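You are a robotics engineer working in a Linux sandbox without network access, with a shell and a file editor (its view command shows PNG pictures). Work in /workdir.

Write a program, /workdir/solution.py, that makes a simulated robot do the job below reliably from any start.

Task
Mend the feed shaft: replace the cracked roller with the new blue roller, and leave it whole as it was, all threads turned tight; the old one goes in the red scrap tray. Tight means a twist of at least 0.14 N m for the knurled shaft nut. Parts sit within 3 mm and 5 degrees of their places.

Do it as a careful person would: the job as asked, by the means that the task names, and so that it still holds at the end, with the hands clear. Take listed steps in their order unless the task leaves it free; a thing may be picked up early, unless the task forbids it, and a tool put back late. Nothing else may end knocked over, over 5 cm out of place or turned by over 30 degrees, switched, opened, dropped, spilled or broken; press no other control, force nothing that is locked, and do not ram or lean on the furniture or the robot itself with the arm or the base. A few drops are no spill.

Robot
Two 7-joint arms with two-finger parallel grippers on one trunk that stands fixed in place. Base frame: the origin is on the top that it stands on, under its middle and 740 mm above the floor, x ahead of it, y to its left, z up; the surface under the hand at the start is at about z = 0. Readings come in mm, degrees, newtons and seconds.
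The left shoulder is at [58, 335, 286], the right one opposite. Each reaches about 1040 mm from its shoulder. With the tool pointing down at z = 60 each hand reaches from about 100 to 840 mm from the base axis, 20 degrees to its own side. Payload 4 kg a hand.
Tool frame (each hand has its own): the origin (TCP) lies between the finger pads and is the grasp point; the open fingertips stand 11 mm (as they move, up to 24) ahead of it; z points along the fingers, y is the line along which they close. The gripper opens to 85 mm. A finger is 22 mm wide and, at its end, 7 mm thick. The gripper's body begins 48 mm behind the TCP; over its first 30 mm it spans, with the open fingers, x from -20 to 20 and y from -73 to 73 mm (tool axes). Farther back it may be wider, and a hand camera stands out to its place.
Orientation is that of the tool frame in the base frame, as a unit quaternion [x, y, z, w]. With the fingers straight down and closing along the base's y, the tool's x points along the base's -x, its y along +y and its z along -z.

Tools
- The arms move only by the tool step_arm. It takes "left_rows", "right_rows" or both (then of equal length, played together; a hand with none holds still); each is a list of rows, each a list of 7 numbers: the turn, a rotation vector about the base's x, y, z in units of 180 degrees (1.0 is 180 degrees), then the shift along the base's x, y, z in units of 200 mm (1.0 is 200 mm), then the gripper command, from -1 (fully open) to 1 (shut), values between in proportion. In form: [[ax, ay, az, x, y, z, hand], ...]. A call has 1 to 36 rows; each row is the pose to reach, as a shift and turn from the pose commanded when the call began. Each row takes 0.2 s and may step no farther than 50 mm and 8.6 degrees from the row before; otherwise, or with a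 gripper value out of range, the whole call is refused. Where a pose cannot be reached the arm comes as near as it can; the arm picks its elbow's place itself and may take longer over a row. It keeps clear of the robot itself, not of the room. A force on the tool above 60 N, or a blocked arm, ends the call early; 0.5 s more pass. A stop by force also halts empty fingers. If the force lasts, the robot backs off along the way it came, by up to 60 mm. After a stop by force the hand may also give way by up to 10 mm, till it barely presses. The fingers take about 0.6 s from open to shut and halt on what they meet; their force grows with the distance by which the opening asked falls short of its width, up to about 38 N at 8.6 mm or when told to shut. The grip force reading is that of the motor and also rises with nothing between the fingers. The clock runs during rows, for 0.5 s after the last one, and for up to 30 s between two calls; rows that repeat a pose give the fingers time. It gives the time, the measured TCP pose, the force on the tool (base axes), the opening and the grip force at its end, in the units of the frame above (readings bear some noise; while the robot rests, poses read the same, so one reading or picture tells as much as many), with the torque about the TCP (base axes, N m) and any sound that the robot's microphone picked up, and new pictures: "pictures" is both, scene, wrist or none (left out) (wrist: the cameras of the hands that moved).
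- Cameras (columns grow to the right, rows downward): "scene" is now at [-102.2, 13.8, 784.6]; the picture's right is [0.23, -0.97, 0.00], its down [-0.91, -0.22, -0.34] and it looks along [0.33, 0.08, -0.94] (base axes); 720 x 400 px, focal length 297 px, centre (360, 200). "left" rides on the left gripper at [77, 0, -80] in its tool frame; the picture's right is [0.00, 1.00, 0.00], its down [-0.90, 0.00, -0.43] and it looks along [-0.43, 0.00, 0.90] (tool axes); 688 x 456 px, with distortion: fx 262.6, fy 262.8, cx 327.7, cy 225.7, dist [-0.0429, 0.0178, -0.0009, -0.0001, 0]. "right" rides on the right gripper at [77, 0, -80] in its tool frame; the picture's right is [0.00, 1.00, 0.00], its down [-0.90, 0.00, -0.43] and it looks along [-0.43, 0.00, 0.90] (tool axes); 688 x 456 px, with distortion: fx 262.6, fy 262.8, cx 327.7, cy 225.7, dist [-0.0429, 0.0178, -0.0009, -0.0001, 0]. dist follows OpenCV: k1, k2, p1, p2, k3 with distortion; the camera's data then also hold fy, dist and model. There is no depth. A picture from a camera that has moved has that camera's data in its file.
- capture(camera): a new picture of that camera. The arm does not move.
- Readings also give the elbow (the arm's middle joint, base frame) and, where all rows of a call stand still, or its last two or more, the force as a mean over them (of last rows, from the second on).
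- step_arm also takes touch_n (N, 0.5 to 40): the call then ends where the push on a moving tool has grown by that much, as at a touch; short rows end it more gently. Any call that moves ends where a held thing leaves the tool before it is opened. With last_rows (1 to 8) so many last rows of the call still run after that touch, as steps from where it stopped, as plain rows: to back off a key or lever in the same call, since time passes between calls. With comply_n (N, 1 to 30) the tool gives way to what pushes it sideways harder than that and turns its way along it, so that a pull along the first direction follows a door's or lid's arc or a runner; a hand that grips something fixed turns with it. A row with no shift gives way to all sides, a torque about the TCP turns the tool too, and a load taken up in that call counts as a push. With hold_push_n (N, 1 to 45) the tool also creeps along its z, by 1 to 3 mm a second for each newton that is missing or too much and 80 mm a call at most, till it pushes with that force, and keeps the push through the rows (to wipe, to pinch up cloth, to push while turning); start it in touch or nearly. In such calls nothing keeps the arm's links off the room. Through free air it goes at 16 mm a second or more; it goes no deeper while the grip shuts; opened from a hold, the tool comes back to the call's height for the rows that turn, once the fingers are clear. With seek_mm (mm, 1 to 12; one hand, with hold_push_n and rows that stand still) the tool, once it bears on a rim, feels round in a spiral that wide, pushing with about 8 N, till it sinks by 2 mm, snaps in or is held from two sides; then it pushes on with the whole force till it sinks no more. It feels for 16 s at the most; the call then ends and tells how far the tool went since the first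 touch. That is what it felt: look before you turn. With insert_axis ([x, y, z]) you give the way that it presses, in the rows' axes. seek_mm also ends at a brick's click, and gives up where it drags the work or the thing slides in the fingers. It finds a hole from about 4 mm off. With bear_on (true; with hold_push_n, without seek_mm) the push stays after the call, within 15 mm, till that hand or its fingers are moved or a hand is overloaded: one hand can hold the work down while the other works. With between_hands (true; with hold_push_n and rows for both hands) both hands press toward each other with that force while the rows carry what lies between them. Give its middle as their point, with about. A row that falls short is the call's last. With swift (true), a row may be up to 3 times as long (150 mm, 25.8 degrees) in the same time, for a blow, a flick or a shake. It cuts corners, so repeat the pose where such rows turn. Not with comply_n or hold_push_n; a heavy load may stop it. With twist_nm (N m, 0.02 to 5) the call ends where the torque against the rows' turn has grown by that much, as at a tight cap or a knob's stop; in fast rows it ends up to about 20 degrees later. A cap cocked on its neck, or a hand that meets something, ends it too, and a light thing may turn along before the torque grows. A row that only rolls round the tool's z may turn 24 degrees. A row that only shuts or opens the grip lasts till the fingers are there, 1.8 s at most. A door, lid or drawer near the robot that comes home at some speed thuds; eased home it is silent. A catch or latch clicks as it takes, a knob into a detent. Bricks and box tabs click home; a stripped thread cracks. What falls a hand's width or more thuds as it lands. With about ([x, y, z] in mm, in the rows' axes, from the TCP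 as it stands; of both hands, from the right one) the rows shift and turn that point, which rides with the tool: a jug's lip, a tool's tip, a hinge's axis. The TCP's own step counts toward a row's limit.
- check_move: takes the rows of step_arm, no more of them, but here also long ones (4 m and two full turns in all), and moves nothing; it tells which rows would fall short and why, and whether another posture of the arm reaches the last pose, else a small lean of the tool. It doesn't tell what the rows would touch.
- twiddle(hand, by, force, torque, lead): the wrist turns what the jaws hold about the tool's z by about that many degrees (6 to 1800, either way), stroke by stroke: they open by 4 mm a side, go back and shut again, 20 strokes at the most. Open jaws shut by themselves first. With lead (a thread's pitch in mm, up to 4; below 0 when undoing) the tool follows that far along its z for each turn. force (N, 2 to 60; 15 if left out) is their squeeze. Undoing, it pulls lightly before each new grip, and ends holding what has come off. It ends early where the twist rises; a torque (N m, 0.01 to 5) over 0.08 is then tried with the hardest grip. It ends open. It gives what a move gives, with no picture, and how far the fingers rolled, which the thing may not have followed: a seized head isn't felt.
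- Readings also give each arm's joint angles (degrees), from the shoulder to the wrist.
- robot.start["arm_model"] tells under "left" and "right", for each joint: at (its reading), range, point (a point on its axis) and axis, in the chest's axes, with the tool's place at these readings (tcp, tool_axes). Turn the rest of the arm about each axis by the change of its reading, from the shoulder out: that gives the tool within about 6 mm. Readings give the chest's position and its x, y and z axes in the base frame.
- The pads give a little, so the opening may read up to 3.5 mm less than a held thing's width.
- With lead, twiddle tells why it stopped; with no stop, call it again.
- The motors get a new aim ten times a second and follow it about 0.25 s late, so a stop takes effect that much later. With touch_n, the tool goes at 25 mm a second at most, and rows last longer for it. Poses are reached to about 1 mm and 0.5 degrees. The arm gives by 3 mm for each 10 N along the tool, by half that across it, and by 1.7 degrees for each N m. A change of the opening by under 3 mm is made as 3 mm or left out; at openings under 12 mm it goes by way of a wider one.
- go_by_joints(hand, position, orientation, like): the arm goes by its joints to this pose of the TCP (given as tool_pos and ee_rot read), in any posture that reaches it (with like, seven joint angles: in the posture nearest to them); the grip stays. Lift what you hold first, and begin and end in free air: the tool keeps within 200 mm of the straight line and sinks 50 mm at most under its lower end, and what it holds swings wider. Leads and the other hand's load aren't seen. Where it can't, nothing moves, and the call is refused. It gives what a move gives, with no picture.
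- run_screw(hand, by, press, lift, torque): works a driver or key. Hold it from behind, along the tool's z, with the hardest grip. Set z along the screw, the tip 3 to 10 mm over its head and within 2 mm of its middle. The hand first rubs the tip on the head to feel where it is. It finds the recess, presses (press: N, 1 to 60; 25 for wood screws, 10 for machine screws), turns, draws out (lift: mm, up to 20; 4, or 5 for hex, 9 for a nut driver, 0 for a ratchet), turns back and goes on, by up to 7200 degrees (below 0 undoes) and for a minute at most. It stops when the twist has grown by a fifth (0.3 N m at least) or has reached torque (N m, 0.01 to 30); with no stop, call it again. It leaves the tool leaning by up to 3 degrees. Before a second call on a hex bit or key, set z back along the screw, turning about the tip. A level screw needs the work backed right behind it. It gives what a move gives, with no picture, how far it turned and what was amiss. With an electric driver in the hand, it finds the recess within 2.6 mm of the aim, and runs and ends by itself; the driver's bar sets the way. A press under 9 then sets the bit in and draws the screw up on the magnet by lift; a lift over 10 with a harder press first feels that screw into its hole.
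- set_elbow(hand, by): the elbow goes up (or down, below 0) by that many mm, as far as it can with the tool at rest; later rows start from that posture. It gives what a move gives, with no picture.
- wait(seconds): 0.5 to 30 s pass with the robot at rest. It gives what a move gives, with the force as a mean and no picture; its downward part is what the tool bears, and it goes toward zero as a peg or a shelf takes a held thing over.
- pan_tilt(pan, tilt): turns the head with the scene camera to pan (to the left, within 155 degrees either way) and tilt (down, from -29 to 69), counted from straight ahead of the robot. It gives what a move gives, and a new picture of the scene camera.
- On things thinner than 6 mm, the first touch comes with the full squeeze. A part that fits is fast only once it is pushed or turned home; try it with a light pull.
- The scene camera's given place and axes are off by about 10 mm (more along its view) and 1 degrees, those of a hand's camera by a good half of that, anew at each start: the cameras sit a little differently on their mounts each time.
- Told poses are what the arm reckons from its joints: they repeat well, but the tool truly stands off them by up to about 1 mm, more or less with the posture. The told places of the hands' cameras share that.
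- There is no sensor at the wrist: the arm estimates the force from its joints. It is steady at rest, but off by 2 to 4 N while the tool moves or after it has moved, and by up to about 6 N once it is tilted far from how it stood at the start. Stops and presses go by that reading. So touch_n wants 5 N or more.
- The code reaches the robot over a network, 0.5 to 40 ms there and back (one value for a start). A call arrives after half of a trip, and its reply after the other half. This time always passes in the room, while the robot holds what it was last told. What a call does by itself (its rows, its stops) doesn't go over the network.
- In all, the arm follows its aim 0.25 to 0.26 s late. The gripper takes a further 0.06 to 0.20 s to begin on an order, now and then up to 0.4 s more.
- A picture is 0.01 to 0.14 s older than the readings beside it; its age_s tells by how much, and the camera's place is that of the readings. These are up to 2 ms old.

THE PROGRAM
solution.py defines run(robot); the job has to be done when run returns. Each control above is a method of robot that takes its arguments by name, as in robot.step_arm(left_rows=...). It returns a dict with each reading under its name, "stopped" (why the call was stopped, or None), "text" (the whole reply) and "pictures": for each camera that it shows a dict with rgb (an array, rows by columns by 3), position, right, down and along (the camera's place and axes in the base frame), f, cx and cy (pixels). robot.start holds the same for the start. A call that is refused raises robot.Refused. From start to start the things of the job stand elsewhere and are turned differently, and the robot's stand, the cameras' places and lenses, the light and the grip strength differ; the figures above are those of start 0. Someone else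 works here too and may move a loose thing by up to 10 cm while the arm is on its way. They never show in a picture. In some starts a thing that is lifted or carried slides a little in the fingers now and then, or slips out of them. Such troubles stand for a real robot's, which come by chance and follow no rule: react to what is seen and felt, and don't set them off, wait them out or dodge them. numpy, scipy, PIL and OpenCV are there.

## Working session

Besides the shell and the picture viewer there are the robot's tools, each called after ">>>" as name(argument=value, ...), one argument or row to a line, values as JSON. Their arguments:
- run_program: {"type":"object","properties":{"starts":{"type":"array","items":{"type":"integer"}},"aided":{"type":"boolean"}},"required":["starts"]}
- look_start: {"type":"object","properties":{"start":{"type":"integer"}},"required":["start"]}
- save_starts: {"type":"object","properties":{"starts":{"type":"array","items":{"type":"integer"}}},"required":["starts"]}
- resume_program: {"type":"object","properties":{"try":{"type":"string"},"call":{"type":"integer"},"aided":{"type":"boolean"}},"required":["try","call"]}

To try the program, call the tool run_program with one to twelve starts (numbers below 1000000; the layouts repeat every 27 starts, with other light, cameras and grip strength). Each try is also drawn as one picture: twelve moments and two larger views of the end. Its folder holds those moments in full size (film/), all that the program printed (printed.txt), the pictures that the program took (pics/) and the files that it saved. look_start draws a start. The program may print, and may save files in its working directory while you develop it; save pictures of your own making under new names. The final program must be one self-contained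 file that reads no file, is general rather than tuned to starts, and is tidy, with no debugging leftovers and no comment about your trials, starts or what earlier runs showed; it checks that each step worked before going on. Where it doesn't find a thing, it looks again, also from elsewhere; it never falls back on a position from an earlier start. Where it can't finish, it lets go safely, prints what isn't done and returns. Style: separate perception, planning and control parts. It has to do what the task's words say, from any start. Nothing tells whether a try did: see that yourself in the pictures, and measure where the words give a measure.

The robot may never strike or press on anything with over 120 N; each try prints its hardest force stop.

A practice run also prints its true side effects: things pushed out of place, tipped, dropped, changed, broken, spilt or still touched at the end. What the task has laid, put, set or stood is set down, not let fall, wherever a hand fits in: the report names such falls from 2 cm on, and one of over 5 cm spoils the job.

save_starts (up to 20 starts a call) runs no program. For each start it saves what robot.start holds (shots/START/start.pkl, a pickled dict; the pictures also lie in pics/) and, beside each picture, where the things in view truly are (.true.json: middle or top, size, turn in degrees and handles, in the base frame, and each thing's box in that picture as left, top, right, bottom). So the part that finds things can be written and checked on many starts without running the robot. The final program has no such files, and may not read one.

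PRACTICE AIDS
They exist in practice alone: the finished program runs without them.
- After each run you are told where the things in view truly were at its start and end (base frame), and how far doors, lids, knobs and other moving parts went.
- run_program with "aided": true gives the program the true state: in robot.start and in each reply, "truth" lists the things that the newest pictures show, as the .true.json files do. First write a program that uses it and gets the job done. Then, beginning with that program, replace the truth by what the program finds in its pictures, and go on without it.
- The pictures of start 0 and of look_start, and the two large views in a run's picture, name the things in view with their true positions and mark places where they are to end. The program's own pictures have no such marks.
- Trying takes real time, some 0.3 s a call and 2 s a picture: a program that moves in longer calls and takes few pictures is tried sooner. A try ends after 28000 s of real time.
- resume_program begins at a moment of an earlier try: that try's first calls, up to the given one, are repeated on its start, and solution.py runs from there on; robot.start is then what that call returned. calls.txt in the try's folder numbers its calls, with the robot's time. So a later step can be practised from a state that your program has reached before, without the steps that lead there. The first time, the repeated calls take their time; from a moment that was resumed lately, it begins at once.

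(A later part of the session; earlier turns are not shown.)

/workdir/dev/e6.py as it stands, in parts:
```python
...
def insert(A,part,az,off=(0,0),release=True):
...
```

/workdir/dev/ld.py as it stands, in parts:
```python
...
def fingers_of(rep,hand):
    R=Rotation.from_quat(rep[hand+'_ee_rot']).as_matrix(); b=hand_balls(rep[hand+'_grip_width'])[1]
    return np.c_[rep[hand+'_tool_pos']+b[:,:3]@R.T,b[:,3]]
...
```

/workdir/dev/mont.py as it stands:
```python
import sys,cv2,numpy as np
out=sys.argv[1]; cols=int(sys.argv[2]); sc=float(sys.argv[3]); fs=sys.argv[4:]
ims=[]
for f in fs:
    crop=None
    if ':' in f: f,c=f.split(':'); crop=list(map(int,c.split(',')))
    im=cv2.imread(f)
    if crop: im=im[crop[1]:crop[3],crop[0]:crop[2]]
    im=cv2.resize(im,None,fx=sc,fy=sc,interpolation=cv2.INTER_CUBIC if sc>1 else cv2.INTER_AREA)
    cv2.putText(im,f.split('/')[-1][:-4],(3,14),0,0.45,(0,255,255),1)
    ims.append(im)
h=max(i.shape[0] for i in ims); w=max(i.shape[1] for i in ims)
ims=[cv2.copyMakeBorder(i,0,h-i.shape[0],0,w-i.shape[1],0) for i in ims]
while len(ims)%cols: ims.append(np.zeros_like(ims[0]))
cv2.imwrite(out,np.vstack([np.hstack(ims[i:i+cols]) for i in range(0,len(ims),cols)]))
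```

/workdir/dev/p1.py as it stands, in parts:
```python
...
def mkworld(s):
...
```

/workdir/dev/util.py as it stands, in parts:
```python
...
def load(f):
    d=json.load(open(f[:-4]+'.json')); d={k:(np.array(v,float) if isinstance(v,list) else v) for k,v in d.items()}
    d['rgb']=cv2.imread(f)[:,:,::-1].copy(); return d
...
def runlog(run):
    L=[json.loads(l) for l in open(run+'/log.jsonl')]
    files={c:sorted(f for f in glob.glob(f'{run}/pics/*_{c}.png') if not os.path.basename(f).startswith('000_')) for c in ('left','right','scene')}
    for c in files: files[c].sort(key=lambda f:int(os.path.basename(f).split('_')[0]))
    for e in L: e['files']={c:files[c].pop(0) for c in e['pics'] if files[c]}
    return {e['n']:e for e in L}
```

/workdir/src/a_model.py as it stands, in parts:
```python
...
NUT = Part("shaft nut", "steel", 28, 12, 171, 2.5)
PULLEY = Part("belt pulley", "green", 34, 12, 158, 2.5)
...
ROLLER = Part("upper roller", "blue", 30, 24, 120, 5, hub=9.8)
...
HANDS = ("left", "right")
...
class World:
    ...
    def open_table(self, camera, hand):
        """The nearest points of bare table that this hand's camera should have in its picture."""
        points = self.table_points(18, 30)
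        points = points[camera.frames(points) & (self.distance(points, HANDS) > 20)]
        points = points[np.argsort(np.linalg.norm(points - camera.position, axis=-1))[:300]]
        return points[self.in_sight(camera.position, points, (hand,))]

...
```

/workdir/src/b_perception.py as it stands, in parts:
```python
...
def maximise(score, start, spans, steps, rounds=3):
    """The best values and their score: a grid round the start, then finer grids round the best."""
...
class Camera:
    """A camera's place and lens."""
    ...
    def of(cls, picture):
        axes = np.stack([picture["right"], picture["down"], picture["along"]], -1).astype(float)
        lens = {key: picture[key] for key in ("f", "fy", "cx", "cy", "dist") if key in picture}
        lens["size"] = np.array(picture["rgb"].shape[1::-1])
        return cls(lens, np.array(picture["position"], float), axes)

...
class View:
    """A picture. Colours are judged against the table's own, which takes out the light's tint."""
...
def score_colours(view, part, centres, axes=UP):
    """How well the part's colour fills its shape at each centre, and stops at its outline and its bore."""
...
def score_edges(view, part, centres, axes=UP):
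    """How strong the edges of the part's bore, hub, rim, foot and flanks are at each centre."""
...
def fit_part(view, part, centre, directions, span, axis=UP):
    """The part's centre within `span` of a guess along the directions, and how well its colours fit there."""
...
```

```bash
cd /workdir && for s in 110 111 112 114 115 116 117 127; do echo "== $s"; grep -E "calibrate|measure_shaft|Trying|heard|check" runs/012_start$s/printed.txt | head -12 | cut -c1-260; done; cat dev/scene.py dev/util.py dev/mc.py
```

```text
== 110
[24 29s] calibrate [0.71, 1.06, -3.99, 0.38, -0.39, 0.24] [181.1 113.9] views 5
[24 29s] measure_shaft shaft [181.1 113.9  84.3] tray [183.3 -54.4 116. ] leaf [ 489.    84.3 -102.9] table [307.7 104.8 264.3] spare Rest(xy=array([81.2, 73.8]), floor=np.float64(0.0), lying=None, on_shaft=False) hand right
Trying again: the new roller is not where it was.
   heard 229 thud
Trying again: the long spacer has slipped from the fingers.
   heard 231 thud
Trying again: the long spacer is not where it was.
== 111
[24 29s] calibrate [3.0, 0.68, 3.49, -0.08, 0.3, -0.13] [142.2 144.1] views 5
[24 29s] measure_shaft shaft [142.2 144.1 -85. ] tray [ 212.  -137.5   96.7] leaf [442.9 277.5 -73.2] table [268.6 149.  -83. ] spare Rest(xy=array([207.1,  35.7]), floor=np.float64(0.0), lying=None, on_shaft=False) hand right
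Trying again: the belt pulley is not where it was.
== 112
[24 30s] calibrate [1.96, 2.51, 4.92, -0.43, 0.17, -0.34] [160.  143.4] views 5
[24 30s] measure_shaft shaft [160.  143.4 -85.7] tray [ 225.  -143.3   95.7] leaf [507.9  52.8 -86.6] table [283.1 157.  -87. ] spare Rest(xy=array([170.5, 231. ]), floor=np.float64(0.0), lying=None, on_shaft=False) hand right
== 114
[23 22s] calibrate [-0.88, 3.71, -2.31, -0.23, 0.26, 0.44] [118.7  85.1] views 5
[23 22s] measure_shaft shaft [118.7  85.1 -89.3] tray [ 176.3 -201.4   93. ] leaf [426.9  78.  -92.4] table [248.2  88.4 -86.3] spare Rest(xy=array([172.8, -25.3]), floor=np.float64(0.0), lying=None, on_shaft=False) hand left
Trying again: the new roller has slipped from the fingers.
== 115
[24 29s] calibrate [-4.37, 0.32, -5.77, 0.53, 0.86, -0.47] [142.9 171.3] views 5
[24 29s] measure_shaft shaft [142.9 171.3 -90. ] tray [ 191.1 -115.6   89.3] leaf [449.4 160.7 -91.9] table [269.  163.5 -88.3] spare Rest(xy=array([260.6, 170.2]), floor=np.float64(0.0), lying=None, on_shaft=False) hand right
Trying again: the brass bush is not where it was.
Trying again: the brass bush is not where it was.
Trying again: the right arm fell short.
Trying again: the right arm fell short.
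Trying again: the right arm fell short.
Trying again: the right arm fell short.
Trying again: the right arm fell short.
Trying again: the right arm fell short.
Trying again: the right arm fell short.
Trying again: the right arm fell short.
== 116
[25 28s] calibrate [1.45, -2.91, -5.48, -0.44, -0.21, 0.02] [ 68.6 151.7] views 5
[25 28s] measure_shaft shaft [ 68.6 151.7  88.7] tray [ 101.8 -136.1   85.7] leaf [ 361.7   17.4 -110. ] table [184.9 169.3 268.3] spare Rest(xy=array([105.6, -15.6]), floor=np.float64(0.0), lying=None, on_shaft=False) hand right
== 117
[27 29s] calibrate [3.93, 2.2, -6.6, -0.35, 0.19, 0.47] [144.5  95.5] views 5
[27 29s] measure_shaft shaft [144.5  95.5 -90. ] tray [ 182.9 -191.6   88. ] leaf [468.1  77.8 -97.3] table [266.6  93.7 -90. ] spare Rest(xy=array([195.4, 165.6]), floor=np.float64(0.0), lying=None, on_shaft=False) hand right
== 127
[23 21s] calibrate [-2.55, 3.45, -3.52, -0.09, -0.2, 0.08] [ 116.1 -133. ] views 5
[23 21s] measure_shaft shaft [ 116.1 -133.   -49. ] tray [ 246.3 -371.8  116.7] leaf [351.4 -47.1 -55.1] table [212.4 -44.5 -48.3] spare Rest(xy=array([ 152.3, -244.2]), floor=np.float64(0.0), lying=None, on_shaft=False) hand left
# rebuilds world + views of an aided run from its log
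exec(open('/workdir/dev/p1.py').read().split("if __name__")[0])
import re
def views_of(run):
    s=int(run.split('start')[1]); L=util.runlog(run); txt=open(run+'/printed.txt').read()
    mounts={}
    w=mkworld(s%27)[1]
    last=None; cal=[(int(m[1]),np.array(eval(m[2]))) for m in re.finditer(r'\[(\d+) \d+s\] calibrate (\[.*?\])',txt)]
    for n,m in cal: mounts[L[n]['kw']['camera']]=m
    for n,e in L.items():
        r=e['reply']
        if 'right_tool_pos' in r: last=r
        if e['call']!='capture' or e['kw']['camera'] not in mounts or 'truth' not in r: continue
        h=e['kw']['camera']; p=util.load(e['files'][h]); cam=Camera.of(p).remounted(mounts[h]); w.rests={}; T=[]
        for side in HANDS: w.arms[side]=(np.array(last[side+'_elbow']),np.array(last[side+'_tool_pos']),Rotation.from_quat(last[side+'_ee_rot']).as_matrix())
        for t in r['truth']:
            if t['name']=='red scrap tray': w.tray=np.array([*t['centre'][:2],t['yaw']])
            if t['name'] in NAMES:
                q=NAMES[t['name']]; c=np.array(t['centre'])
                if q is ROLLER and ROLLER in w.rests: q=SPARE
                lying=None if t['tilt']<30 or t['tilt']>150 else 0.
                rest=Rest(c[:2],c[2]-(q.height if lying is None else q.diameter)/2,lying,bool(c[2]>50 and np.linalg.norm(c[:2]-w.shaft[:2])<5))
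                if c[2]<35 or rest.on_shaft: w.rests[q]=rest
        v=View(p,cam,w.open_table(cam,h),fingers_of(last,h)); v.pic=p; v.rep=last; v.hand=h; v.truth=r['truth']
        yield n,e,v,w
import json,cv2,numpy as np,pickle
def load(f):
    d=json.load(open(f[:-4]+'.json')); d={k:(np.array(v,float) if isinstance(v,list) else v) for k,v in d.items()}
    d['rgb']=cv2.imread(f)[:,:,::-1].copy(); return d
def proj(c,P):
    P=np.asarray(P,float)-c['position']; z=P@c['along']; x=P@c['right']/z; y=P@c['down']/z
    if 'dist' in c:
        k1,k2,p1,p2,k3=c['dist']; r=x*x+y*y; g=1+k1*r+k2*r*r
        x,y=x*g+2*p1*x*y+p2*(r+2*x*x), y*g+p1*(r+2*y*y)+2*p2*x*y
    return np.stack([c['f']*x+c['cx'],c.get('fy',c['f'])*y+c['cy']],-1)
def ray(c,u,v):
    K=np.array([[c['f'],0,c['cx']],[0,c.get('fy',c['f']),c['cy']],[0,0,1]])
    x,y=cv2.undistortPoints(np.array([[[u,v]]],float),K,np.array(c.get('dist',np.zeros(5))))[0,0]
    d=c['along']+x*c['right']+y*c['down']; return d/np.linalg.norm(d)
def onz(c,u,v,z=0):
    d=ray(c,u,v); return c['position']+d*(z-c['position'][2])/d[2]
def tri(obs):
    A=np.zeros((3,3));b=np.zeros(3)
    for c,u,v in obs:
        d=ray(c,u,v);M=np.eye(3)-np.outer(d,d);A+=M;b+=M@c['position']
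    return np.linalg.solve(A,b)
def ortho(c,x0=-300,x1=800,y0=-900,y1=900,res=3,z=0):
    X,Y=np.meshgrid(np.arange(x1,x0,-res),np.arange(y1,y0,-res),indexing='ij')
    uv=proj(c,np.stack([X,Y,np.full_like(X,z)],-1)).astype(np.float32)
    return cv2.remap(c['rgb'],uv[...,0],uv[...,1],cv2.INTER_LINEAR)
import glob,os
def runlog(run):
    L=[json.loads(l) for l in open(run+'/log.jsonl')]
    files={c:sorted(f for f in glob.glob(f'{run}/pics/*_{c}.png') if not os.path.basename(f).startswith('000_')) for c in ('left','right','scene')}
    for c in files: files[c].sort(key=lambda f:int(os.path.basename(f).split('_')[0]))
    for e in L: e['files']={c:files[c].pop(0) for c in e['pics'] if files[c]}
    return {e['n']:e for e in L}
import sys,subprocess; sys.path.insert(0,'dev')
from util import *
run,cols,sc,crop=sys.argv[1:5]; L=runlog(run); fs=[]
for n in sys.argv[5:]:
    for f in L[int(n)]['files'].values(): fs.append(f+('' if crop=='-' else ':'+crop))
subprocess.run(['python3','dev/mont.py','pics/m.png',cols,sc]+fs)
```

```bash
cd /workdir && cat > dev/c1.py <<'E'
import sys; sys.path.insert(0,'/workdir/dev')
from util import *
rows=[]
for run in sys.argv[1:]:
    L=runlog(run); ims=[]
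    for n,e in L.items():
        if e['call']=='capture' and 'calibrate' in e['stack'] and len(ims)<5:
            h=e['kw']['camera']; p=load(e['files'][h])
            t=[t for t in e['reply']['truth'] if 'nut' in t['name']]
            im=cv2.resize(p['rgb'][:,:,::-1],None,fx=.55,fy=.55,interpolation=cv2.INTER_AREA).copy()
            cv2.putText(im,f'{run[-3:]} {n}',(3,14),0,.5,(0,255,255),1); ims.append(im)
    rows.append(np.hstack(ims))
cv2.imwrite('pics/m.png',np.vstack(rows))
E
python3 dev/c1.py runs/012_start109 runs/012_start118 runs/012_start119 runs/012_start120 runs/012_start111
```

```text
(no output)
```

View /workdir/pics/m.png

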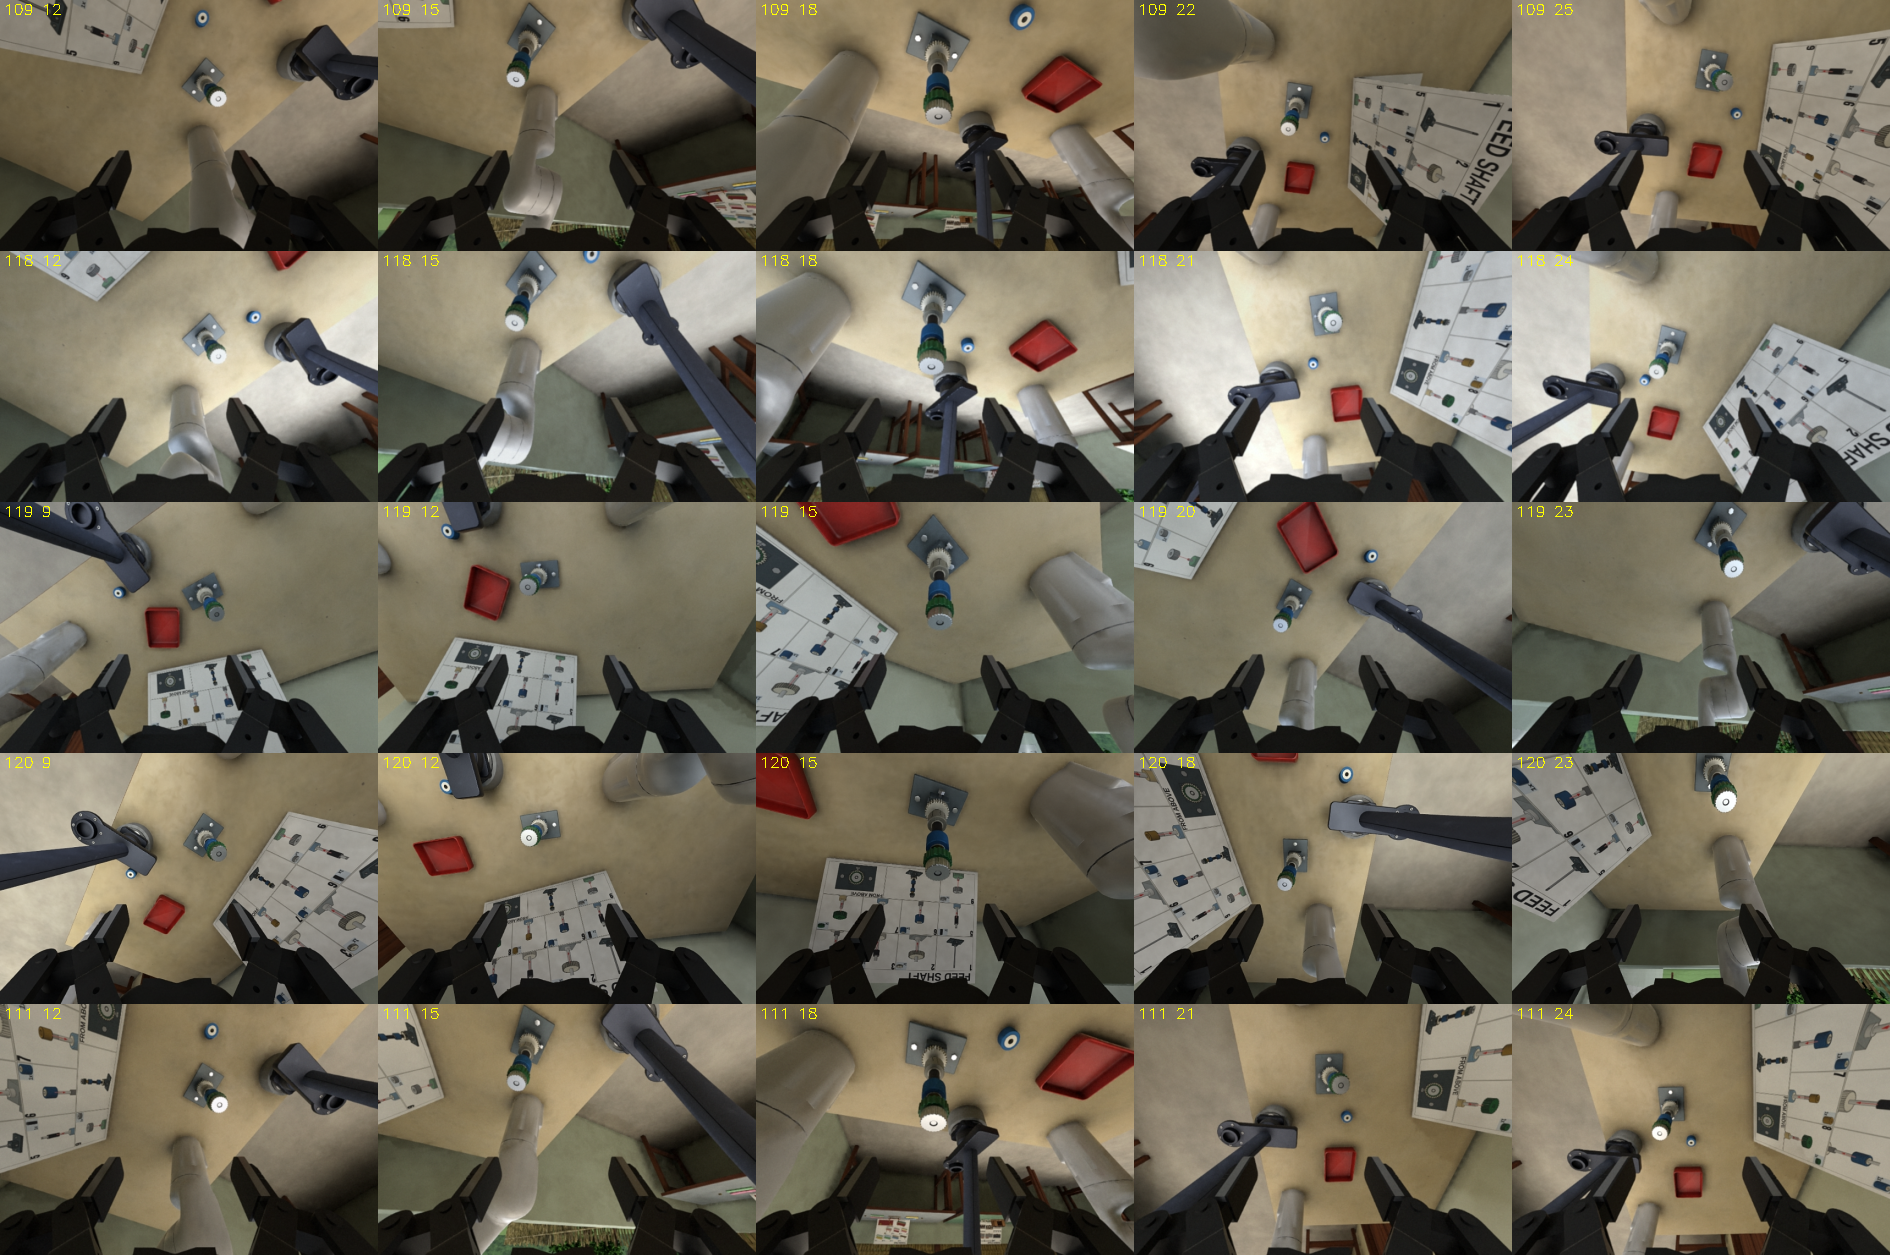

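```bash
cd /workdir && cat dev/p1.py | head -60; cat > dev/c2.py <<'E'
exec(open('/workdir/dev/p1.py').read().split("if __name__")[0])
import re,glob
def cal_sets(run):
    s=int(run.split('start')[1]); L=util.runlog(run); w=mkworld(s%27)[1]
    last=None; sets=[]; cur=[]
    for n,e in L.items():
        r=e['reply']
        if 'right_tool_pos' in r: last=r
        if e['call']!='capture': continue
        if 'calibrate' not in e['stack'] or len(cur)==5:
            if cur: sets.append(cur); cur=[]
            if 'calibrate' not in e['stack']: continue
        h=e['kw']['camera']; p=util.load(e['files'][h]); cam=Camera.of(p)
        for side in HANDS: w.arms[side]=(np.array(last[side+'_elbow']),np.array(last[side+'_tool_pos']),Rotation.from_quat(last[side+'_ee_rot']).as_matrix())
        v=View(p,cam,w.open_table(cam,h),fingers_of(last,h)); v.pic=p; v.n=n; v.truth=r.get('truth'); v.stack=e['stack']; cur.append(v)
    return w,sets
if __name__=='__main__':
  for run in sys.argv[1:]:
    w,sets=cal_sets(run)
    for vs in sets:
        if 'measure_shaft' not in vs[0].stack: continue
        c=np.r_[w.shaft[:2],177]; out=[]
        for v in vs:
            f,fit=fit_part(v,NUT,c,np.eye(3)[:2],16); out.append(f'{(f-c)[:2].round(1)} {fit:.2f}')
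        print(run[-3:],' | '.join(out))
E
python3 dev/c2.py runs/012_start* runs/009_start*
```

```text
# offline planner check on the true layouts
exec(open('/workdir/dev/ld.py').read())
def mkworld(s):
    st=start(s); L=layout(s); w=World({h:Linkage(st,h) for h in HANDS})
    w.shaft,w.tray,w.leaflet=L['shaft'],L['tray'],L['leaflet']; y=L['shaft'][2]
    w.table=np.r_[placed(L['shaft'],np.array([[0,122.,0]]))[0][:2],y]
    if s==18: w.table=np.array([285,-190,-46.])
    if s==19: w.table=np.array([208,-50,-48.])
    w.rests={p:w.on_shaft(p.seat) for p in STACK}; w.rests[SPARE]=Rest(L['spare'][:2]); poses={}
    for h in HANDS:
        R=Rotation.from_quat(st[h+'_ee_rot']).as_matrix(); t=np.array(st[h+'_tool_pos']); w.arms[h]=(np.array(st[h+'_elbow']),t,R)
        poses[h]=w.linkages[h].unwound(pose_of(t,R),st[h+'_joint angles'][6])
    return st,w,poses
if __name__=='__main__':
  for s in map(int,sys.argv[1:]):
    t0=time.time(); st,w,poses=mkworld(s); P=Planner(w); hand=P.first_hand(); out=[]
    def setpose(h,p):
        poses[h]=p; t,R=tool_frames(p); w.arms[h]=(w.linkages[h].solve(p)[1],t,R)
    def go(way,op):
        h=way.hand; o=other(h); sweep=[way.poses[-1]+[0,0,0,k*way.stroke,0] for k in (-1,1) if way.stroke]
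        for c in P.retreats(o,poses[o],np.vstack([between(poses[h],way.poses[0],5),way.poses,*sweep])):
            r=P.route(o,poses[o],c,85)
            if r: out.append(f'[park {o} {c.round()} legs{len(r)}]'); setpose(o,c); break
        r=P.route(h,poses[h],way.poses[0],op); setpose(h,way.poses[0])
        return f"{h[0]}{way.azimuth:.0f}/{way.hold.tilt:.0f} r{P.room_along(way):.0f}"+(f' ±{way.stroke:.0f}' if way.stroke else '')+(' NOROUTE' if r is None else ' via' if len(r)>1 else '')
    for part,goal in STEPS:
        for k in range(3):
            way=P.pickup(part,goal,hand,{h:poses[h][3] for h in HANDS})
            if way is None: out.append(part.name+' NOPICK'); break
            hand=way.hand; a=go(way,part.opening); del w.rests[part]
            put=P.putdown(hand,way.hold,goal,poses[hand])
            if put is None: out.append(part.name+' NOPUT'); break
            b=go(put,part.diameter); w.rests[part]=put.rest
            out.append(f"{part.name.split()[-1][:3]}:{a}>{b}"+('' if put.rest.on_shaft or put.rest.floor else f'@{put.rest.xy.round()}'))
            if goal=='table' or put.rest.on_shaft or put.rest.floor: break
    print(s,f'{time.time()-t0:.0f}s',' | '.join(out))
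109 [1.8 0.4] 0.51 | [-0.7 -0.4] 0.47 | [2.2 0.6] 0.46 | [0.8 2.2] 0.50 | [-0.7  0.8] 0.39
110 [-2.5  1. ] 0.48 | [-0.2  0.7] 0.51 | [ 0.1 -0.2] 0.41 | [ 2.1 -0.8] 0.47 | [-0.1 -1.5] 0.46
111 [3.9 1.8] 0.50 | [5.4 1.6] 0.45 | [0.9 4.5] 0.28 | [-3.3  2.6] 0.45 | [-5.2  1.7] 0.49
112 [ 5.  -2.5] 0.52 | [ 7.  -4.2] 0.46 | [5.7 4.6] 0.34 | [-2.8  5.4] 0.48 | [-1.1  5.7] 0.45
114 [-3.4  3. ] 0.43 | [-2.1  1.6] 0.47 | [-3.7 -0.6] 0.46 | [-0.6 -2.3] 0.50 | [ 3.  -1.9] 0.50
115 [-4.   1.3] 0.47 | [-2.   3.8] 0.51 | [-1.1 -2.1] 0.44 | [ 0.3 -3.9] 0.48 | [ 1.  -0.9] 0.50
116 [0.9 3.7] 0.48 | [-1.   0.6] 0.49 | [-2.7  0.7] 0.48 | [-1.1 -0.9] 0.53 | [ 0.4 -2.8] 0.51
117 [2.4 2.2] 0.48 | [7.1 3.1] 0.51 | [-11.8  -0.6] 0.71 | [-6.3  3.2] 0.46 | [-4.2  3.2] 0.48
118 [8.3 0.3] 0.32 | [ 5.1 -1.3] 0.33 | [-8.   0.9] 0.80 | [-3.7  5.7] 0.30 | [-3.4  5.7] 0.28
118 [ 8.5 -1. ] 0.30 | [ 4.9 -2. ] 0.31 | [-5.9  2.7] 0.65 | [-2.8  6.9] 0.25 | [-5.1  4.9] 0.43
119 [-0.4 -6.9] 0.47 | [ 4.8 -1.9] 0.47 | [12.8  6.9] 0.71 | [-0.6  0.6] 0.51 | [0.9 7. ] 0.51
120 [-4.  -5.1] 0.47 | [ 1.7 -2.7] 0.44 | [ 0.2 -3.3] 0.09 | [1.4 0.1] 0.51 | [4.4 3.7] 0.51
127 [-2.5  3.8] 0.45 | [0.3 5. ] 0.45 | [-15.4 -14.6] 0.24 | [-1.4 -3.2] 0.49 | [-1.8 -5.7] 0.48
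t81 [ 8.5 -3.3] 0.36 | [ 8.6 -2.3] 0.47 | [6.  5.8] 0.38 | [-1.5  9.1] 0.39 | [-4.6  5.6] 0.48
t86 [-7.3  1.7] 0.41 | [-6.8  2.8] 0.41 | [-7.3 -7.9] 0.36 | [ 4.6 -6.3] 0.52 | [ 6.2 -5.8] 0.52
t99 [-2.7  1.6] 0.46 | [-1.   0.6] 0.53 | [0.4 3.8] 0.43 | [-0.6  4.2] 0.49 | [2.8 2.8] 0.48
```

```bash
cd /workdir && cat dev/show.py; python3 dev/show.py runs/012_start110 224 232; grep -n -B6 -A10 slipped runs/012_start114/printed.txt | cut -c1-200
```

```text
exec(open('/workdir/dev/ld.py').read())
L=util.runlog(sys.argv[1]); a,b=int(sys.argv[2]),int(sys.argv[3])
for n in range(a,b+1):
    if n not in L: continue
    e=L[n]; r=e['reply']; st='/'.join(s for s in e['stack'][-6:] if s not in('wrapped','_play','run','deliver','_rel'))
    if e['call']=='step_arm':
        h='left' if 'left_rows' in e['kw'] else 'right'; rows=np.array(e['kw'][h+'_rows']); R=Rotation.from_quat(r[h+'_ee_rot']).as_matrix()
        opt={k:v for k,v in e['kw'].items() if 'rows' not in k}
        t=[l for l in r['text'].split('\n') if not l.startswith(('left','right','t:','chest','head','truth'))]
        print(n,'%.1f'%r['t'],st,h[0],len(rows),(rows[-1,:6]*([180]*3+[200]*3)).round(1),opt or '','->',pose_of(np.array(r[h+'_tool_pos']),R).round(1),'F',r[h+'_wrist_force'],'Mz',r[h+'_moment'][2],'w',r[h+'_grip_width'],' / '.join(t)[:130])
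    else: print(n,e['call'],st,[os.path.basename(f) for f in e['files'].values()])
224 capture fetch/take_from_table/aim/look ['262_right.png']
225 334.2 fetch/take_from_table/grasp/jaws r 1 [0. 0. 0. 0. 0. 0.]  -> [123.9 228.4  19.4  -0.1  30. ] F [-1.0, 1.1, 2.7] Mz 0.31 w 15.9 
226 capture fetch/take_from_table/grasp/look ['264_right.png']
227 337.2 ascend/move r 12 [  0.    0.    0.   -0.4   0.  209.5]  -> [124.  228.7 229.1  -0.1  30. ] F [0.1, 2.2, 0.2] Mz 0.22 w 15.9 
228 check_move put/begin/travel/can_follow []
229 338.6 put/begin/travel/move r 5 [   0.     0.     0.    57.5 -114.7    0. ]  -> [180.9 114.7 229.3  -0.3  30. ] F [-0.1, 2.1, -0.2] Mz 0.14 w 0.0 heard: thud / stopped in row 5 (right hand): the held thing left the tool; the commanded pose is now the measured one
230 check_move search/look_on_shaft/travel/can_follow []
231 340.4 search/look_on_shaft/travel/move r 6 [ -0.2 -30.    0.2  -7.8  -0.7   1.8]  -> [181.  113.8 229.4   0.1  -0.1] F [1.4, 0.3, -1.0] Mz 0.24 w 85.3 heard: thud
232 capture search/look_on_shaft/look ['271_right.png']
31-[172 250s] begin left cracked roller [ 176.3 -201.4   20.3    0.    30. ] stroke 0.0 q [-100.  -52. -129.   58.  -57.  108.  -41.]
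32-   release at [ 176.2 -201.5    4. ] F [-1.4  0.9  1. ]
33-[181 259s] deliver DONE cracked roller Rest(xy=array([ 174.5, -201.4]), floor=4.0, lying=None, on_shaft=False)
34-[185 263s] begin left new roller [172.8 -25.3  16.3 -20.   30. ] stroke 0.0 q [ -93.  -40. -124.   86.  -37.  103.   -6.]
35-   fit_held 0.0
36-[193 271s] grasp w 29.0 out 0.5 below 16.2 (16.3) ref 0.0
37:Trying again: the new roller has slipped from the fingers.
38-[199 278s] search new roller Rest(xy=array([169.8, -21.4]), floor=np.float64(0.0), lying=None, on_shaft=False)
39-[202 280s] begin left new roller [169.8 -21.4  16.3 -20.   30. ] stroke 0.0 q [ -93.  -39. -123.   87.  -37.  103.   -6.]
40-   fit_held 0.0
41-[212 289s] grasp w 28.7 out -0.3 below 15.5 (16.3) ref 0.0
42-[216 294s] begin left new roller [118.9  85.   77.5 -20.   30. ] stroke 0.0 q [ -83.  -26. -117.  108.  -28.   92.   -3.]
43-   fit_held -0.13333333333333333
44-[222 307s] seek 4 True -> [115.   86.7 168.6]
45-[222 307s] meet_shaft 168.6
46-   wobble [115.1  86.7 166.3]
47-   release at [115.2  86.3  61.6] F [-2.2  2.2  2.6]
```

```bash
cd /workdir && python3 dev/show.py runs/012_start115 252 276; python3 - <<'E'
import sys; sys.path.insert(0,'dev')
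from util import *
L=runlog('runs/012_start115')
for n in range(252,275):
    e=L[n]; t=[t for t in e['reply'].get('truth',[]) if 'bush' in t['name']]
    print(n,e['call'],e['reply'].get('t'),[x['centre'] for x in t])
print(L[273]['reply']['text'])
E
```

```text
252 check_move fetch/begin/travel/can_follow []
253 372.0 fetch/begin/travel/move r 8 [   0.     0.    50.    -6.2 -117.2    0. ]  -> [136.7  54.2 228.9  -9.9   0. ] F [0.8, 0.3, 0.3] Mz 0.0 w 32.0 
254 check_move fetch/begin/can_follow []
255 373.7 fetch/take_from_table/move r 6 [   0.     0.     0.     0.     0.  -170.4]  -> [137.1  54.1  58.6 -10.    0. ] F [0.6, 0.2, -0.7] Mz 0.06 w 32.0 
256 capture fetch/take_from_table/aim/look ['296_right.png']
257 376.3 ascend/move r 9 [  0.    0.    0.    0.    0.  170.4]  -> [136.8  54.1 228.8  -9.9   0. ] F [-0.1, -0.2, -1.3] Mz 0.03 w 32.0 
258 check_move fetch/begin/travel/can_follow []
259 377.8 fetch/begin/travel/move r 4 [  3.5  19.7  -0.   54.9 -36.   -1. ]  -> [186.8  19.1 228.3 -10.   19.7] F [1.3, 0.2, -0.5] Mz 0.01 w 32.0 
260 check_move fetch/begin/can_follow []
261 379.8 fetch/take_from_table/move r 7 [   0.    -0.     0.   -59.9   10.6 -167.1]  -> [126.6  29.8  61.4  -9.8  19.8] F [1.4, -0.1, -1.1] Mz 0.01 w 32.0 
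262 capture fetch/take_from_table/aim/look ['302_right.png']
263 382.6 ascend/move r 10 [ -0.    0.   -0.   59.9 -10.6 167.1]  -> [186.6  18.6 228.9  -9.8  19.6] F [1.3, 0.7, -2.5] Mz 0.04 w 32.0 
264 check_move fetch/begin/travel/can_follow []
265 389.2 fetch/begin/travel/move r 29 [101.1  -8.8 158.7   6.1 -29.7  -3.7]  -> [187.1 -11.9 228.8 179.9 -45. ] F [2.3, -1.0, -1.4] Mz -0.18 w 32.0 
266 check_move fetch/begin/can_follow []
267 391.2 fetch/take_from_table/move r 7 [  -0.    0.   -0.  -99.   -0. -165.]  -> [  87.5  -11.9   64.1 -179.7  -45. ] F [2.0, -1.3, -1.5] Mz -0.2 w 32.0 
268 capture fetch/take_from_table/aim/look ['309_right.png']
269 394.2 fetch/take_from_table/move r 12 [  0.    0.    0.  -22.1  -0.4 -48. ] {'touch_n': 12} -> [  65.6  -11.7   16.2 -179.6  -45. ] F [1.0, -1.1, -1.1] Mz -0.18 w 32.0 
270 capture fetch/take_from_table/aim/look ['311_right.png']
271 395.4 fetch/take_from_table/grasp/jaws r 1 [0. 0. 0. 0. 0. 0.]  -> [  65.5  -11.8   16.2 -179.7  -45. ] F [1.1, -1.2, -1.1] Mz -0.18 w 16.7 
272 capture fetch/take_from_table/grasp/look ['313_right.png']
273 396.2 ascend/move r 13 [  0.    0.    0.  120.6  -0.1 213. ]  -> [  65.6  -11.9   23.  -179.7  -45. ] F [1.4, -0.2, -2.9] Mz -0.15 w 16.7 
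274 397.0 ascend/move r 13 [  0.2  -0.   -0.3 120.3  -0.2 206. ]  -> [  65.7  -12.    24.2 -179.7  -45. ] F [1.6, -0.8, -2.4] Mz -0.22 w 16.7 
275 397.7 ascend/move r 13 [  0.2  -0.   -0.3 120.2  -0.1 204.8]  -> [  65.7  -11.9   24.1 -179.7  -45. ] F [1.5, -0.8, -2.5] Mz -0.22 w 16.7 
276 398.4 ascend/move r 13 [  0.2  -0.   -0.3 120.2  -0.2 204.9]  -> [  65.7  -11.9   24.1 -179.7  -45. ] F [1.5, -0.8, -2.6] Mz -0.22 w 16.7 
252 check_move None [[137.0, 54.0, 7.0]]
253 step_arm 372.0 [[137.0, 54.0, 7.0]]
254 check_move None [[137.0, 54.0, 7.0]]
255 step_arm 373.7 [[86.0, 7.0, 7.0]]
256 capture None [[83.0, 4.0, 7.0]]
257 step_arm 376.3 [[65.0, -12.0, 7.0]]
258 check_move None [[65.0, -12.0, 7.0]]
259 step_arm 377.8 [[65.0, -12.0, 7.0]]
260 check_move None [[65.0, -12.0, 7.0]]
261 step_arm 379.8 [[65.0, -12.0, 7.0]]
262 capture None [[65.0, -12.0, 7.0]]
263 step_arm 382.6 [[65.0, -12.0, 7.0]]
264 check_move None [[65.0, -12.0, 7.0]]
265 step_arm 389.2 [[65.0, -12.0, 7.0]]
266 check_move None [[65.0, -12.0, 7.0]]
267 step_arm 391.2 [[65.0, -12.0, 7.0]]
268 capture None [[65.0, -12.0, 7.0]]
269 step_arm 394.2 [[65.0, -12.0, 7.0]]
270 capture None [[65.0, -12.0, 7.0]]
271 step_arm 395.4 [[65.0, -12.0, 7.0]]
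272 capture None [[65.0, -12.0, 7.0]]
273 step_arm 396.2 [[65.0, -12.0, 14.0]]
274 step_arm 397.0 [[65.0, -12.0, 15.0]]
t: 396.2
left_tool_pos: [-170.6, 728.2, 345.9]
left_ee_rot: [-0.424, 0.906, 0.001, 0.001]
left_wrist_force: [-0.1, 0.1, -0.7]
left_moment: [0.14, 0.07, -0.07]
left_grip_width: 85.3
left_finger_force: 0.0
left_joint angles: [-81.7, 29.2, 66.4, 75.8, -26.7, 91.4, -85.7]
left_elbow: [81.2, 539.0, 649.9]
right_tool_pos: [76.9, -11.8, 34.3]
right_ee_rot: [-0.002, 0.924, -0.003, -0.383]
right_wrist_force: [1.4, -0.2, -2.9]
right_moment: [0.18, 0.55, -0.15]
right_grip_width: 16.7
right_finger_force: 31.5
right_joint angles: [18.8, 67.2, -54.2, 114.9, 16.4, 41.7, 105.1]
right_elbow: [428.0, -213.0, 452.9]
right hand out of reach, approached as far as the arm can: row 1 (row 1: the arm would meet the robot's body; short by 5.0 mm and 0.0 degrees)
right joints allow a turn about the tool's z of: [10.0, 0.0]
chest position: [-0.1, -0.1, 285.7]
chest axes: [[1.0, 0.0, 0.0], [0.0, 1.0, 0.0], [0.0, 0.0, 1.0]]
head pan, tilt: [-12.5, 68.8]
```

```bash
cd /workdir && python3 dev/show.py runs/012_start114 190 199; python3 - <<'E'
import sys; sys.path.insert(0,'dev')
from util import *
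import glob
for run in sorted(glob.glob('runs/012_*')):
    L=runlog(run)
    for n,e in L.items():
        for l in e['reply'].get('text','').split('\n'):
            if 'out of reach' in l: print(run[-3:],n,l[:200])
L=runlog('runs/012_start114')
for n in range(193,198):
    e=L[n]; print(n,[ (x['centre'],x['tilt']) for x in e['reply'].get('truth',[]) if 'blue' in x['name']])
L=runlog('runs/012_start110')
for n in range(227,235):
    e=L[n]; print(n,[ (x['centre'],x['tilt']) for x in e['reply'].get('truth',[]) if 'long' in x['name']])
print([ (n,e['call']) for n,e in L.items() if n>230 and e['call']=='capture'])
E
python3 dev/mc.py runs/012_start110 3 0.9 - 232 235 238 241 244 249
```

```text
190 capture fetch/take_from_table/aim/look ['223_left.png']
191 269.9 fetch/take_from_table/aim/settle/move l 2 [ 0.   0.   0.  -2.5  0.9  0. ]  -> [169.1 -24.3  16.2 -20.   30.2] F [-0.8, 1.6, 0.3] Mz 0.23 w 44.4 
192 271.0 fetch/take_from_table/grasp/jaws l 1 [0. 0. 0. 0. 0. 0.]  -> [169.1 -24.4  16.2 -20.   30.2] F [-0.9, 1.6, 0.5] Mz 0.24 w 29.0 
193 capture fetch/take_from_table/grasp/look ['227_left.png']
194 272.9 ascend/move l 12 [  0.    0.    0.    0.    0.  212.7]  -> [169.  -23.5 146.3 -20.   30.2] F [-3.1, 1.3, -1.3] Mz 0.18 w 0.0 stopped in row 8 (left hand): the held thing left the tool; the commanded pose is now the measured one
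195 274.1 ascend/jaws l 1 [0. 0. 0. 0. 0. 0.]  -> [169.1 -23.6 146.5 -20.   30.2] F [-3.8, 1.4, 0.1] Mz 0.07 w 44.1 
196 275.6 ascend/move l 5 [-0.2 -0.1 -0.  -0.2 -0.5 82.8]  -> [168.2 -24.1 229.  -20.   30. ] F [-1.5, 0.2, -1.1] Mz 0.12 w 44.1 
197 check_move search/travel/can_follow []
198 277.6 search/travel/move l 6 [-10.3 -28.2   0.  -27.5  23.7  32.1]  -> [148.8  -3.1 259.4 -20.   -0.2] F [-0.4, 1.2, -1.3] Mz 0.01 w 85.0 
199 capture search/look ['233_left.png']
115 273 right hand out of reach, approached as far as the arm can: row 1 (row 1: the arm would meet the robot's body; short by 5.0 mm and 0.0 degrees)
115 274 right hand out of reach, approached as far as the arm can: row 1 (row 1: the arm would meet the robot's body; short by 4.0 mm and 0.0 degrees)
115 275 right hand out of reach, approached as far as the arm can: row 1 (row 1: the arm would meet the robot's body; short by 4.0 mm and 0.0 degrees)
115 276 right hand out of reach, approached as far as the arm can: row 1 (row 1: the arm would meet the robot's body; short by 4.0 mm and 0.0 degrees)
115 277 right hand out of reach, approached as far as the arm can: row 1 (row 1: the arm would meet the robot's body; short by 4.0 mm and 0.0 degrees)
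115 278 right hand out of reach, approached as far as the arm can: row 1 (row 1: the arm would meet the robot's body; short by 4.0 mm and 0.0 degrees)
115 279 right hand out of reach, approached as far as the arm can: row 1 (row 1: the arm would meet the robot's body; short by 4.0 mm and 0.0 degrees)
115 280 right hand out of reach, approached as far as the arm can: row 1 (row 1: the arm would meet the robot's body; short by 4.0 mm and 0.0 degrees)
115 281 right hand out of reach, approached as far as the arm can: row 1 (row 1: the arm would meet the robot's body; short by 4.0 mm and 0.0 degrees)
193 [([172.0, -26.0, 12.0], 0), ([243.0, 193.0, 12.0], 0)]
194 [([170.0, -23.0, 12.0], 0), ([243.0, 193.0, 12.0], 0)]
195 [([170.0, -23.0, 12.0], 0), ([243.0, 193.0, 12.0], 0)]
196 [([170.0, -23.0, 12.0], 0), ([243.0, 193.0, 12.0], 0)]
197 [([170.0, -23.0, 12.0], 0), ([243.0, 193.0, 12.0], 0)]
227 [([124.0, 229.0, 227.0], 0)]
228 [([124.0, 229.0, 227.0], 0)]
229 [([-82.0, 69.0, 1.0], 45)]
230 [([-100.0, 68.0, -60.0], 42)]
231 [([-194.0, 24.0, -733.0], 90)]
232 [([-194.0, 24.0, -733.0], 90)]
233 [([-194.0, 24.0, -733.0], 90)]
234 [([-194.0, 24.0, -733.0], 90)]
[(232, 'capture'), (235, 'capture'), (238, 'capture'), (241, 'capture'), (244, 'capture'), (249, 'capture'), (253, 'capture')]
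```

View /workdir/pics/m.png

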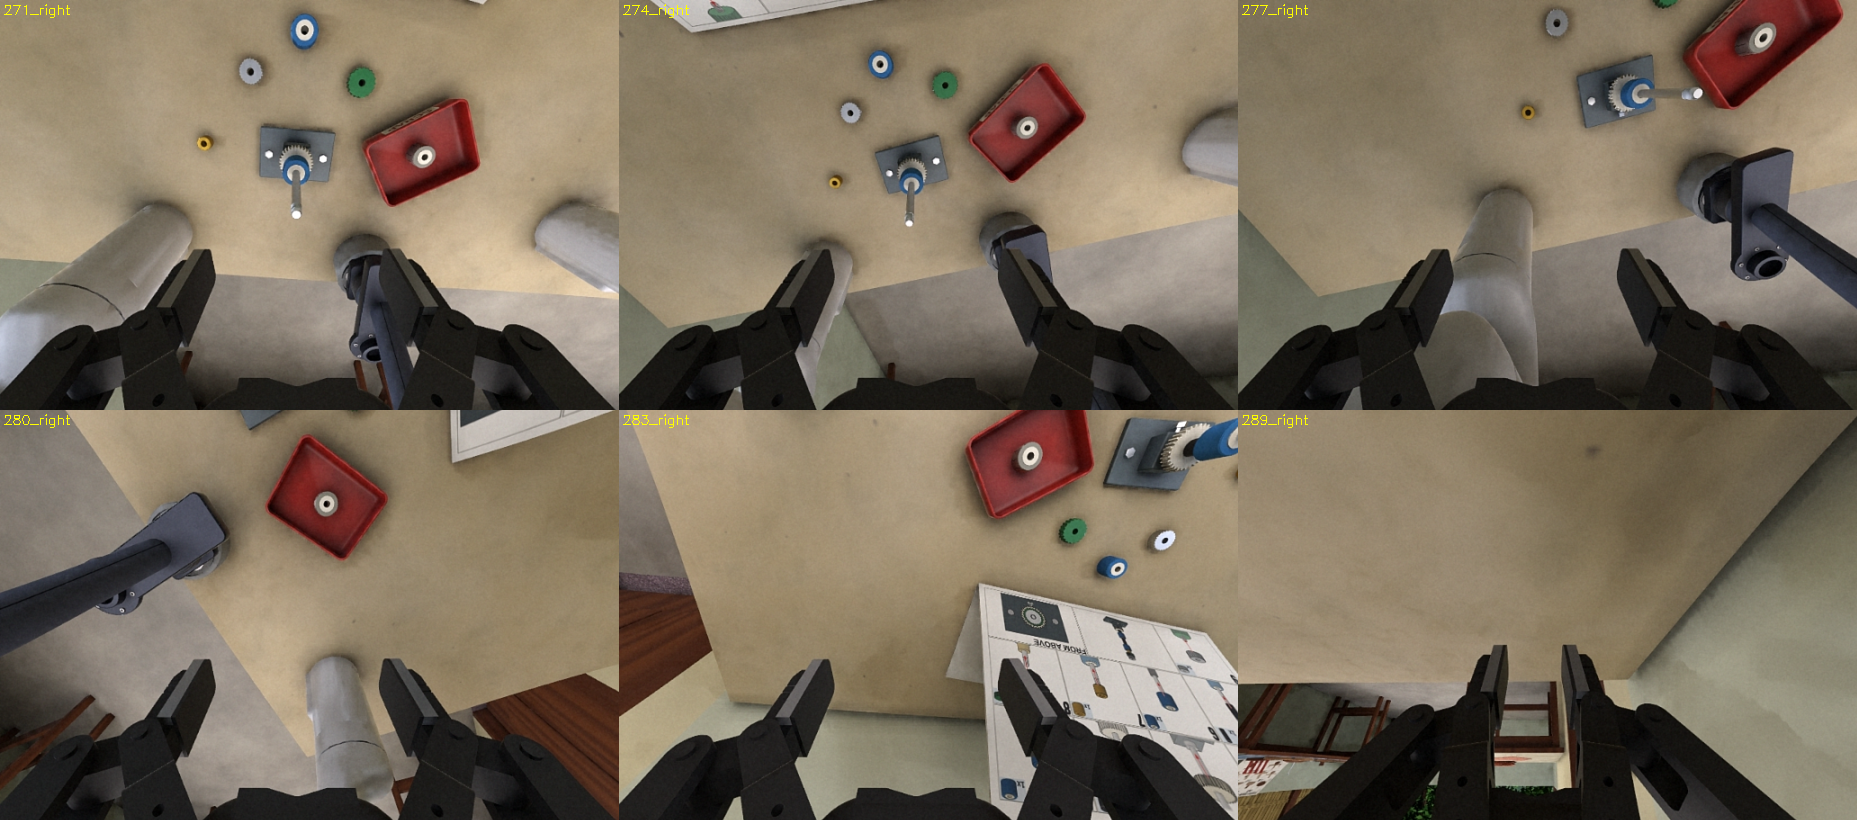

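```bash
cd /workdir && cat dev/ld.py dev/sub.py; cat > dev/c3.py <<'E'
exec(open('/workdir/dev/c2.py').read().split("if __name__")[0]+open('/workdir/dev/c2.py').read().split("if __name__")[1].split('\n',1)[1][:0])
from itertools import combinations
def score_pile(view,pile,xy,cw):
    def at(p): return np.c_[xy,np.full(len(xy),p.seat+p.height/2)]
    return cw*sum(score_colours(view,p,at(p)) for p in pile)+score_edges(view,pile[0],at(pile[0]))
for run in sys.argv[1:]:
    w,sets=cal_sets(run)
    for vs in sets:
        if 'measure_shaft' not in vs[0].stack: continue
        c=w.shaft[:2]; out=[]
        for v in vs:
            pile=[NUT,PULLEY,ROLLER]
            f=maximise(lambda xy:score_pile(v,pile,xy,1.0),c,(16,16),(1.2,1.2),1)[0]
            g=maximise(lambda xy:score_pile(v,pile[:1],xy,.3),f,(2,2),(.5,.5),3)[0]
            sc=[score_colours(v,p,np.r_[g,p.seat+p.height/2][None])[0] for p in pile]+[score_edges(v,NUT,np.r_[g,177][None])[0]]
            out.append(f'{(g-c).round(1)} d{np.linalg.norm(f-g):.1f} '+' '.join(f'{x:.1f}' for x in sc))
        print(run[-3:],' | '.join(out))
E
python3 dev/c3.py runs/012_start* runs/009_start*
```

```text
import sys,pickle,glob,json,time,os
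sys.path.insert(0,'/workdir/dev')
import util
_src=''.join(open(f).read() for f in sorted(glob.glob('/workdir/src/[a-e]_*.py')))
open('/tmp/all.py','w').write(_src); exec(compile(_src,'/tmp/all.py','exec'))
np.set_printoptions(suppress=True,linewidth=220,precision=2)
def start(s): return pickle.load(open(f'/workdir/shots/{s}/start.pkl','rb'))
def layout(s):
    th={}
    for c in ['scene','left','right']:
        for t in json.load(open(f'/workdir/shots/{s}/pics/000_{c}.true.json'))['things']:
            th[(t['name'],tuple(t.get('centre',t.get('top'))))]=t
    L=list(th.values()); g=lambda n:[t for t in L if t['name']==n]; pl=lambda t:np.array([*t.get('centre',t.get('top'))[:2],t['yaw']])
    return dict(shaft=pl(g('knurled shaft nut')[0]),leaflet=pl(g('leaflet')[0]),tray=pl(g('feed scrap')[0]),spare=pl([t for t in g('blue roller') if t['centre'][2]<20][0]))
def draw(im,cam,P,col,closed=True):
    cv2.polylines(im,[(cam.project(np.array(P,float))*16).astype(np.int32)],closed,col,1,cv2.LINE_AA,4)
def rect(h,z): return np.array([[-h[0],-h[1],z],[h[0],-h[1],z],[h[0],h[1],z],[-h[0],h[1],z]],float)
def dense(P):
    return np.vstack([np.linspace(a,b,12) for a,b in zip(P,np.roll(P,-1,0))])
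def drawworld(im,cam,w):
    if w.table is not None: draw(im,cam,dense(placed(w.table,rect(TABLE,0))),(0,255,255))
    if w.shaft is None: return
    draw(im,cam,dense(placed(w.shaft,rect(PLATE,8))),(255,255,0)); draw(im,cam,placed(w.shaft,circle(14,183)),(255,0,255)); draw(im,cam,dense(placed(w.tray,rect(TRAY,30))),(0,255,0))
    L=rect(LEAFLET,0); L[2:,2]=265; L[2:,1]=LEAFLET_LEAN-LEAFLET[1]; draw(im,cam,dense(placed(w.leaflet,L)),(255,0,0))
def sheet(ims,cols,out='/workdir/pics/m.png',sc=1):
    ims=list(ims)
    while len(ims)%cols: ims.append(np.zeros_like(ims[0]))
    cv2.imwrite(out,cv2.resize(np.vstack([np.hstack(ims[i:i+cols]) for i in range(0,len(ims),cols)])[:,:,::-1],None,fx=sc,fy=sc,interpolation=cv2.INTER_AREA if sc<1 else cv2.INTER_CUBIC))

NAMES={'knurled shaft nut':NUT,'belt pulley':PULLEY,'brass bush':BUSH,'blue roller':ROLLER,'long spacer':SPACER,'cracked roller':CRACKED}
def fingers_of(rep,hand):
    R=Rotation.from_quat(rep[hand+'_ee_rot']).as_matrix(); b=hand_balls(rep[hand+'_grip_width'])[1]
    return np.c_[rep[hand+'_tool_pos']+b[:,:3]@R.T,b[:,3]]
def drawpart(im,v,part,c,axis=UP,col=(255,0,255)):
    for P,cl in ((circle(part.diameter/2,part.height/2,count=40),True),(circle(BORE,part.height/2),True),(circle(part.diameter/2,-part.height/2,-80,80),False)):
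        draw(im,v.camera,part_points(v,np.array(c,float)[None],axis,P)[0],col,cl)
def sub(p,pairs):
    s=open(p).read()
    for a,b in pairs:
        if isinstance(a,tuple):
            i=s.index(a[0]); j=s.index(a[1],i); s=s[:i]+b+s[j:]
        else:
            assert s.count(a)==1,(p,a,s.count(a)); s=s.replace(a,b)
    open(p,'w').write(s)Traceback (most recent call last):
  File "/workdir/dev/c3.py", line 1, in <module>
    exec(open('/workdir/dev/c2.py').read().split("if __name__")[0]+open('/workdir/dev/c2.py').read().split("if __name__")[1].split('\n',1)[1][:0])
    ~~~~^^^^^^^^^^^^^^^^^^^^^^^^^^^^^^^^^^^^^^^^^^^^^^^^^^^^^^^^^^^^^^^^^^^^^^^^^^^^^^^^^^^^^^^^^^^^^^^^^^^^^^^^^^^^^^^^^^^^^^^^^^^^^^^^^^^^^^^^^^
  File "<string>", line 1
    exec(open('/workdir/dev/p1.py').read().split("
                                                 ^
SyntaxError: unterminated string literal (detected at line 1)
```

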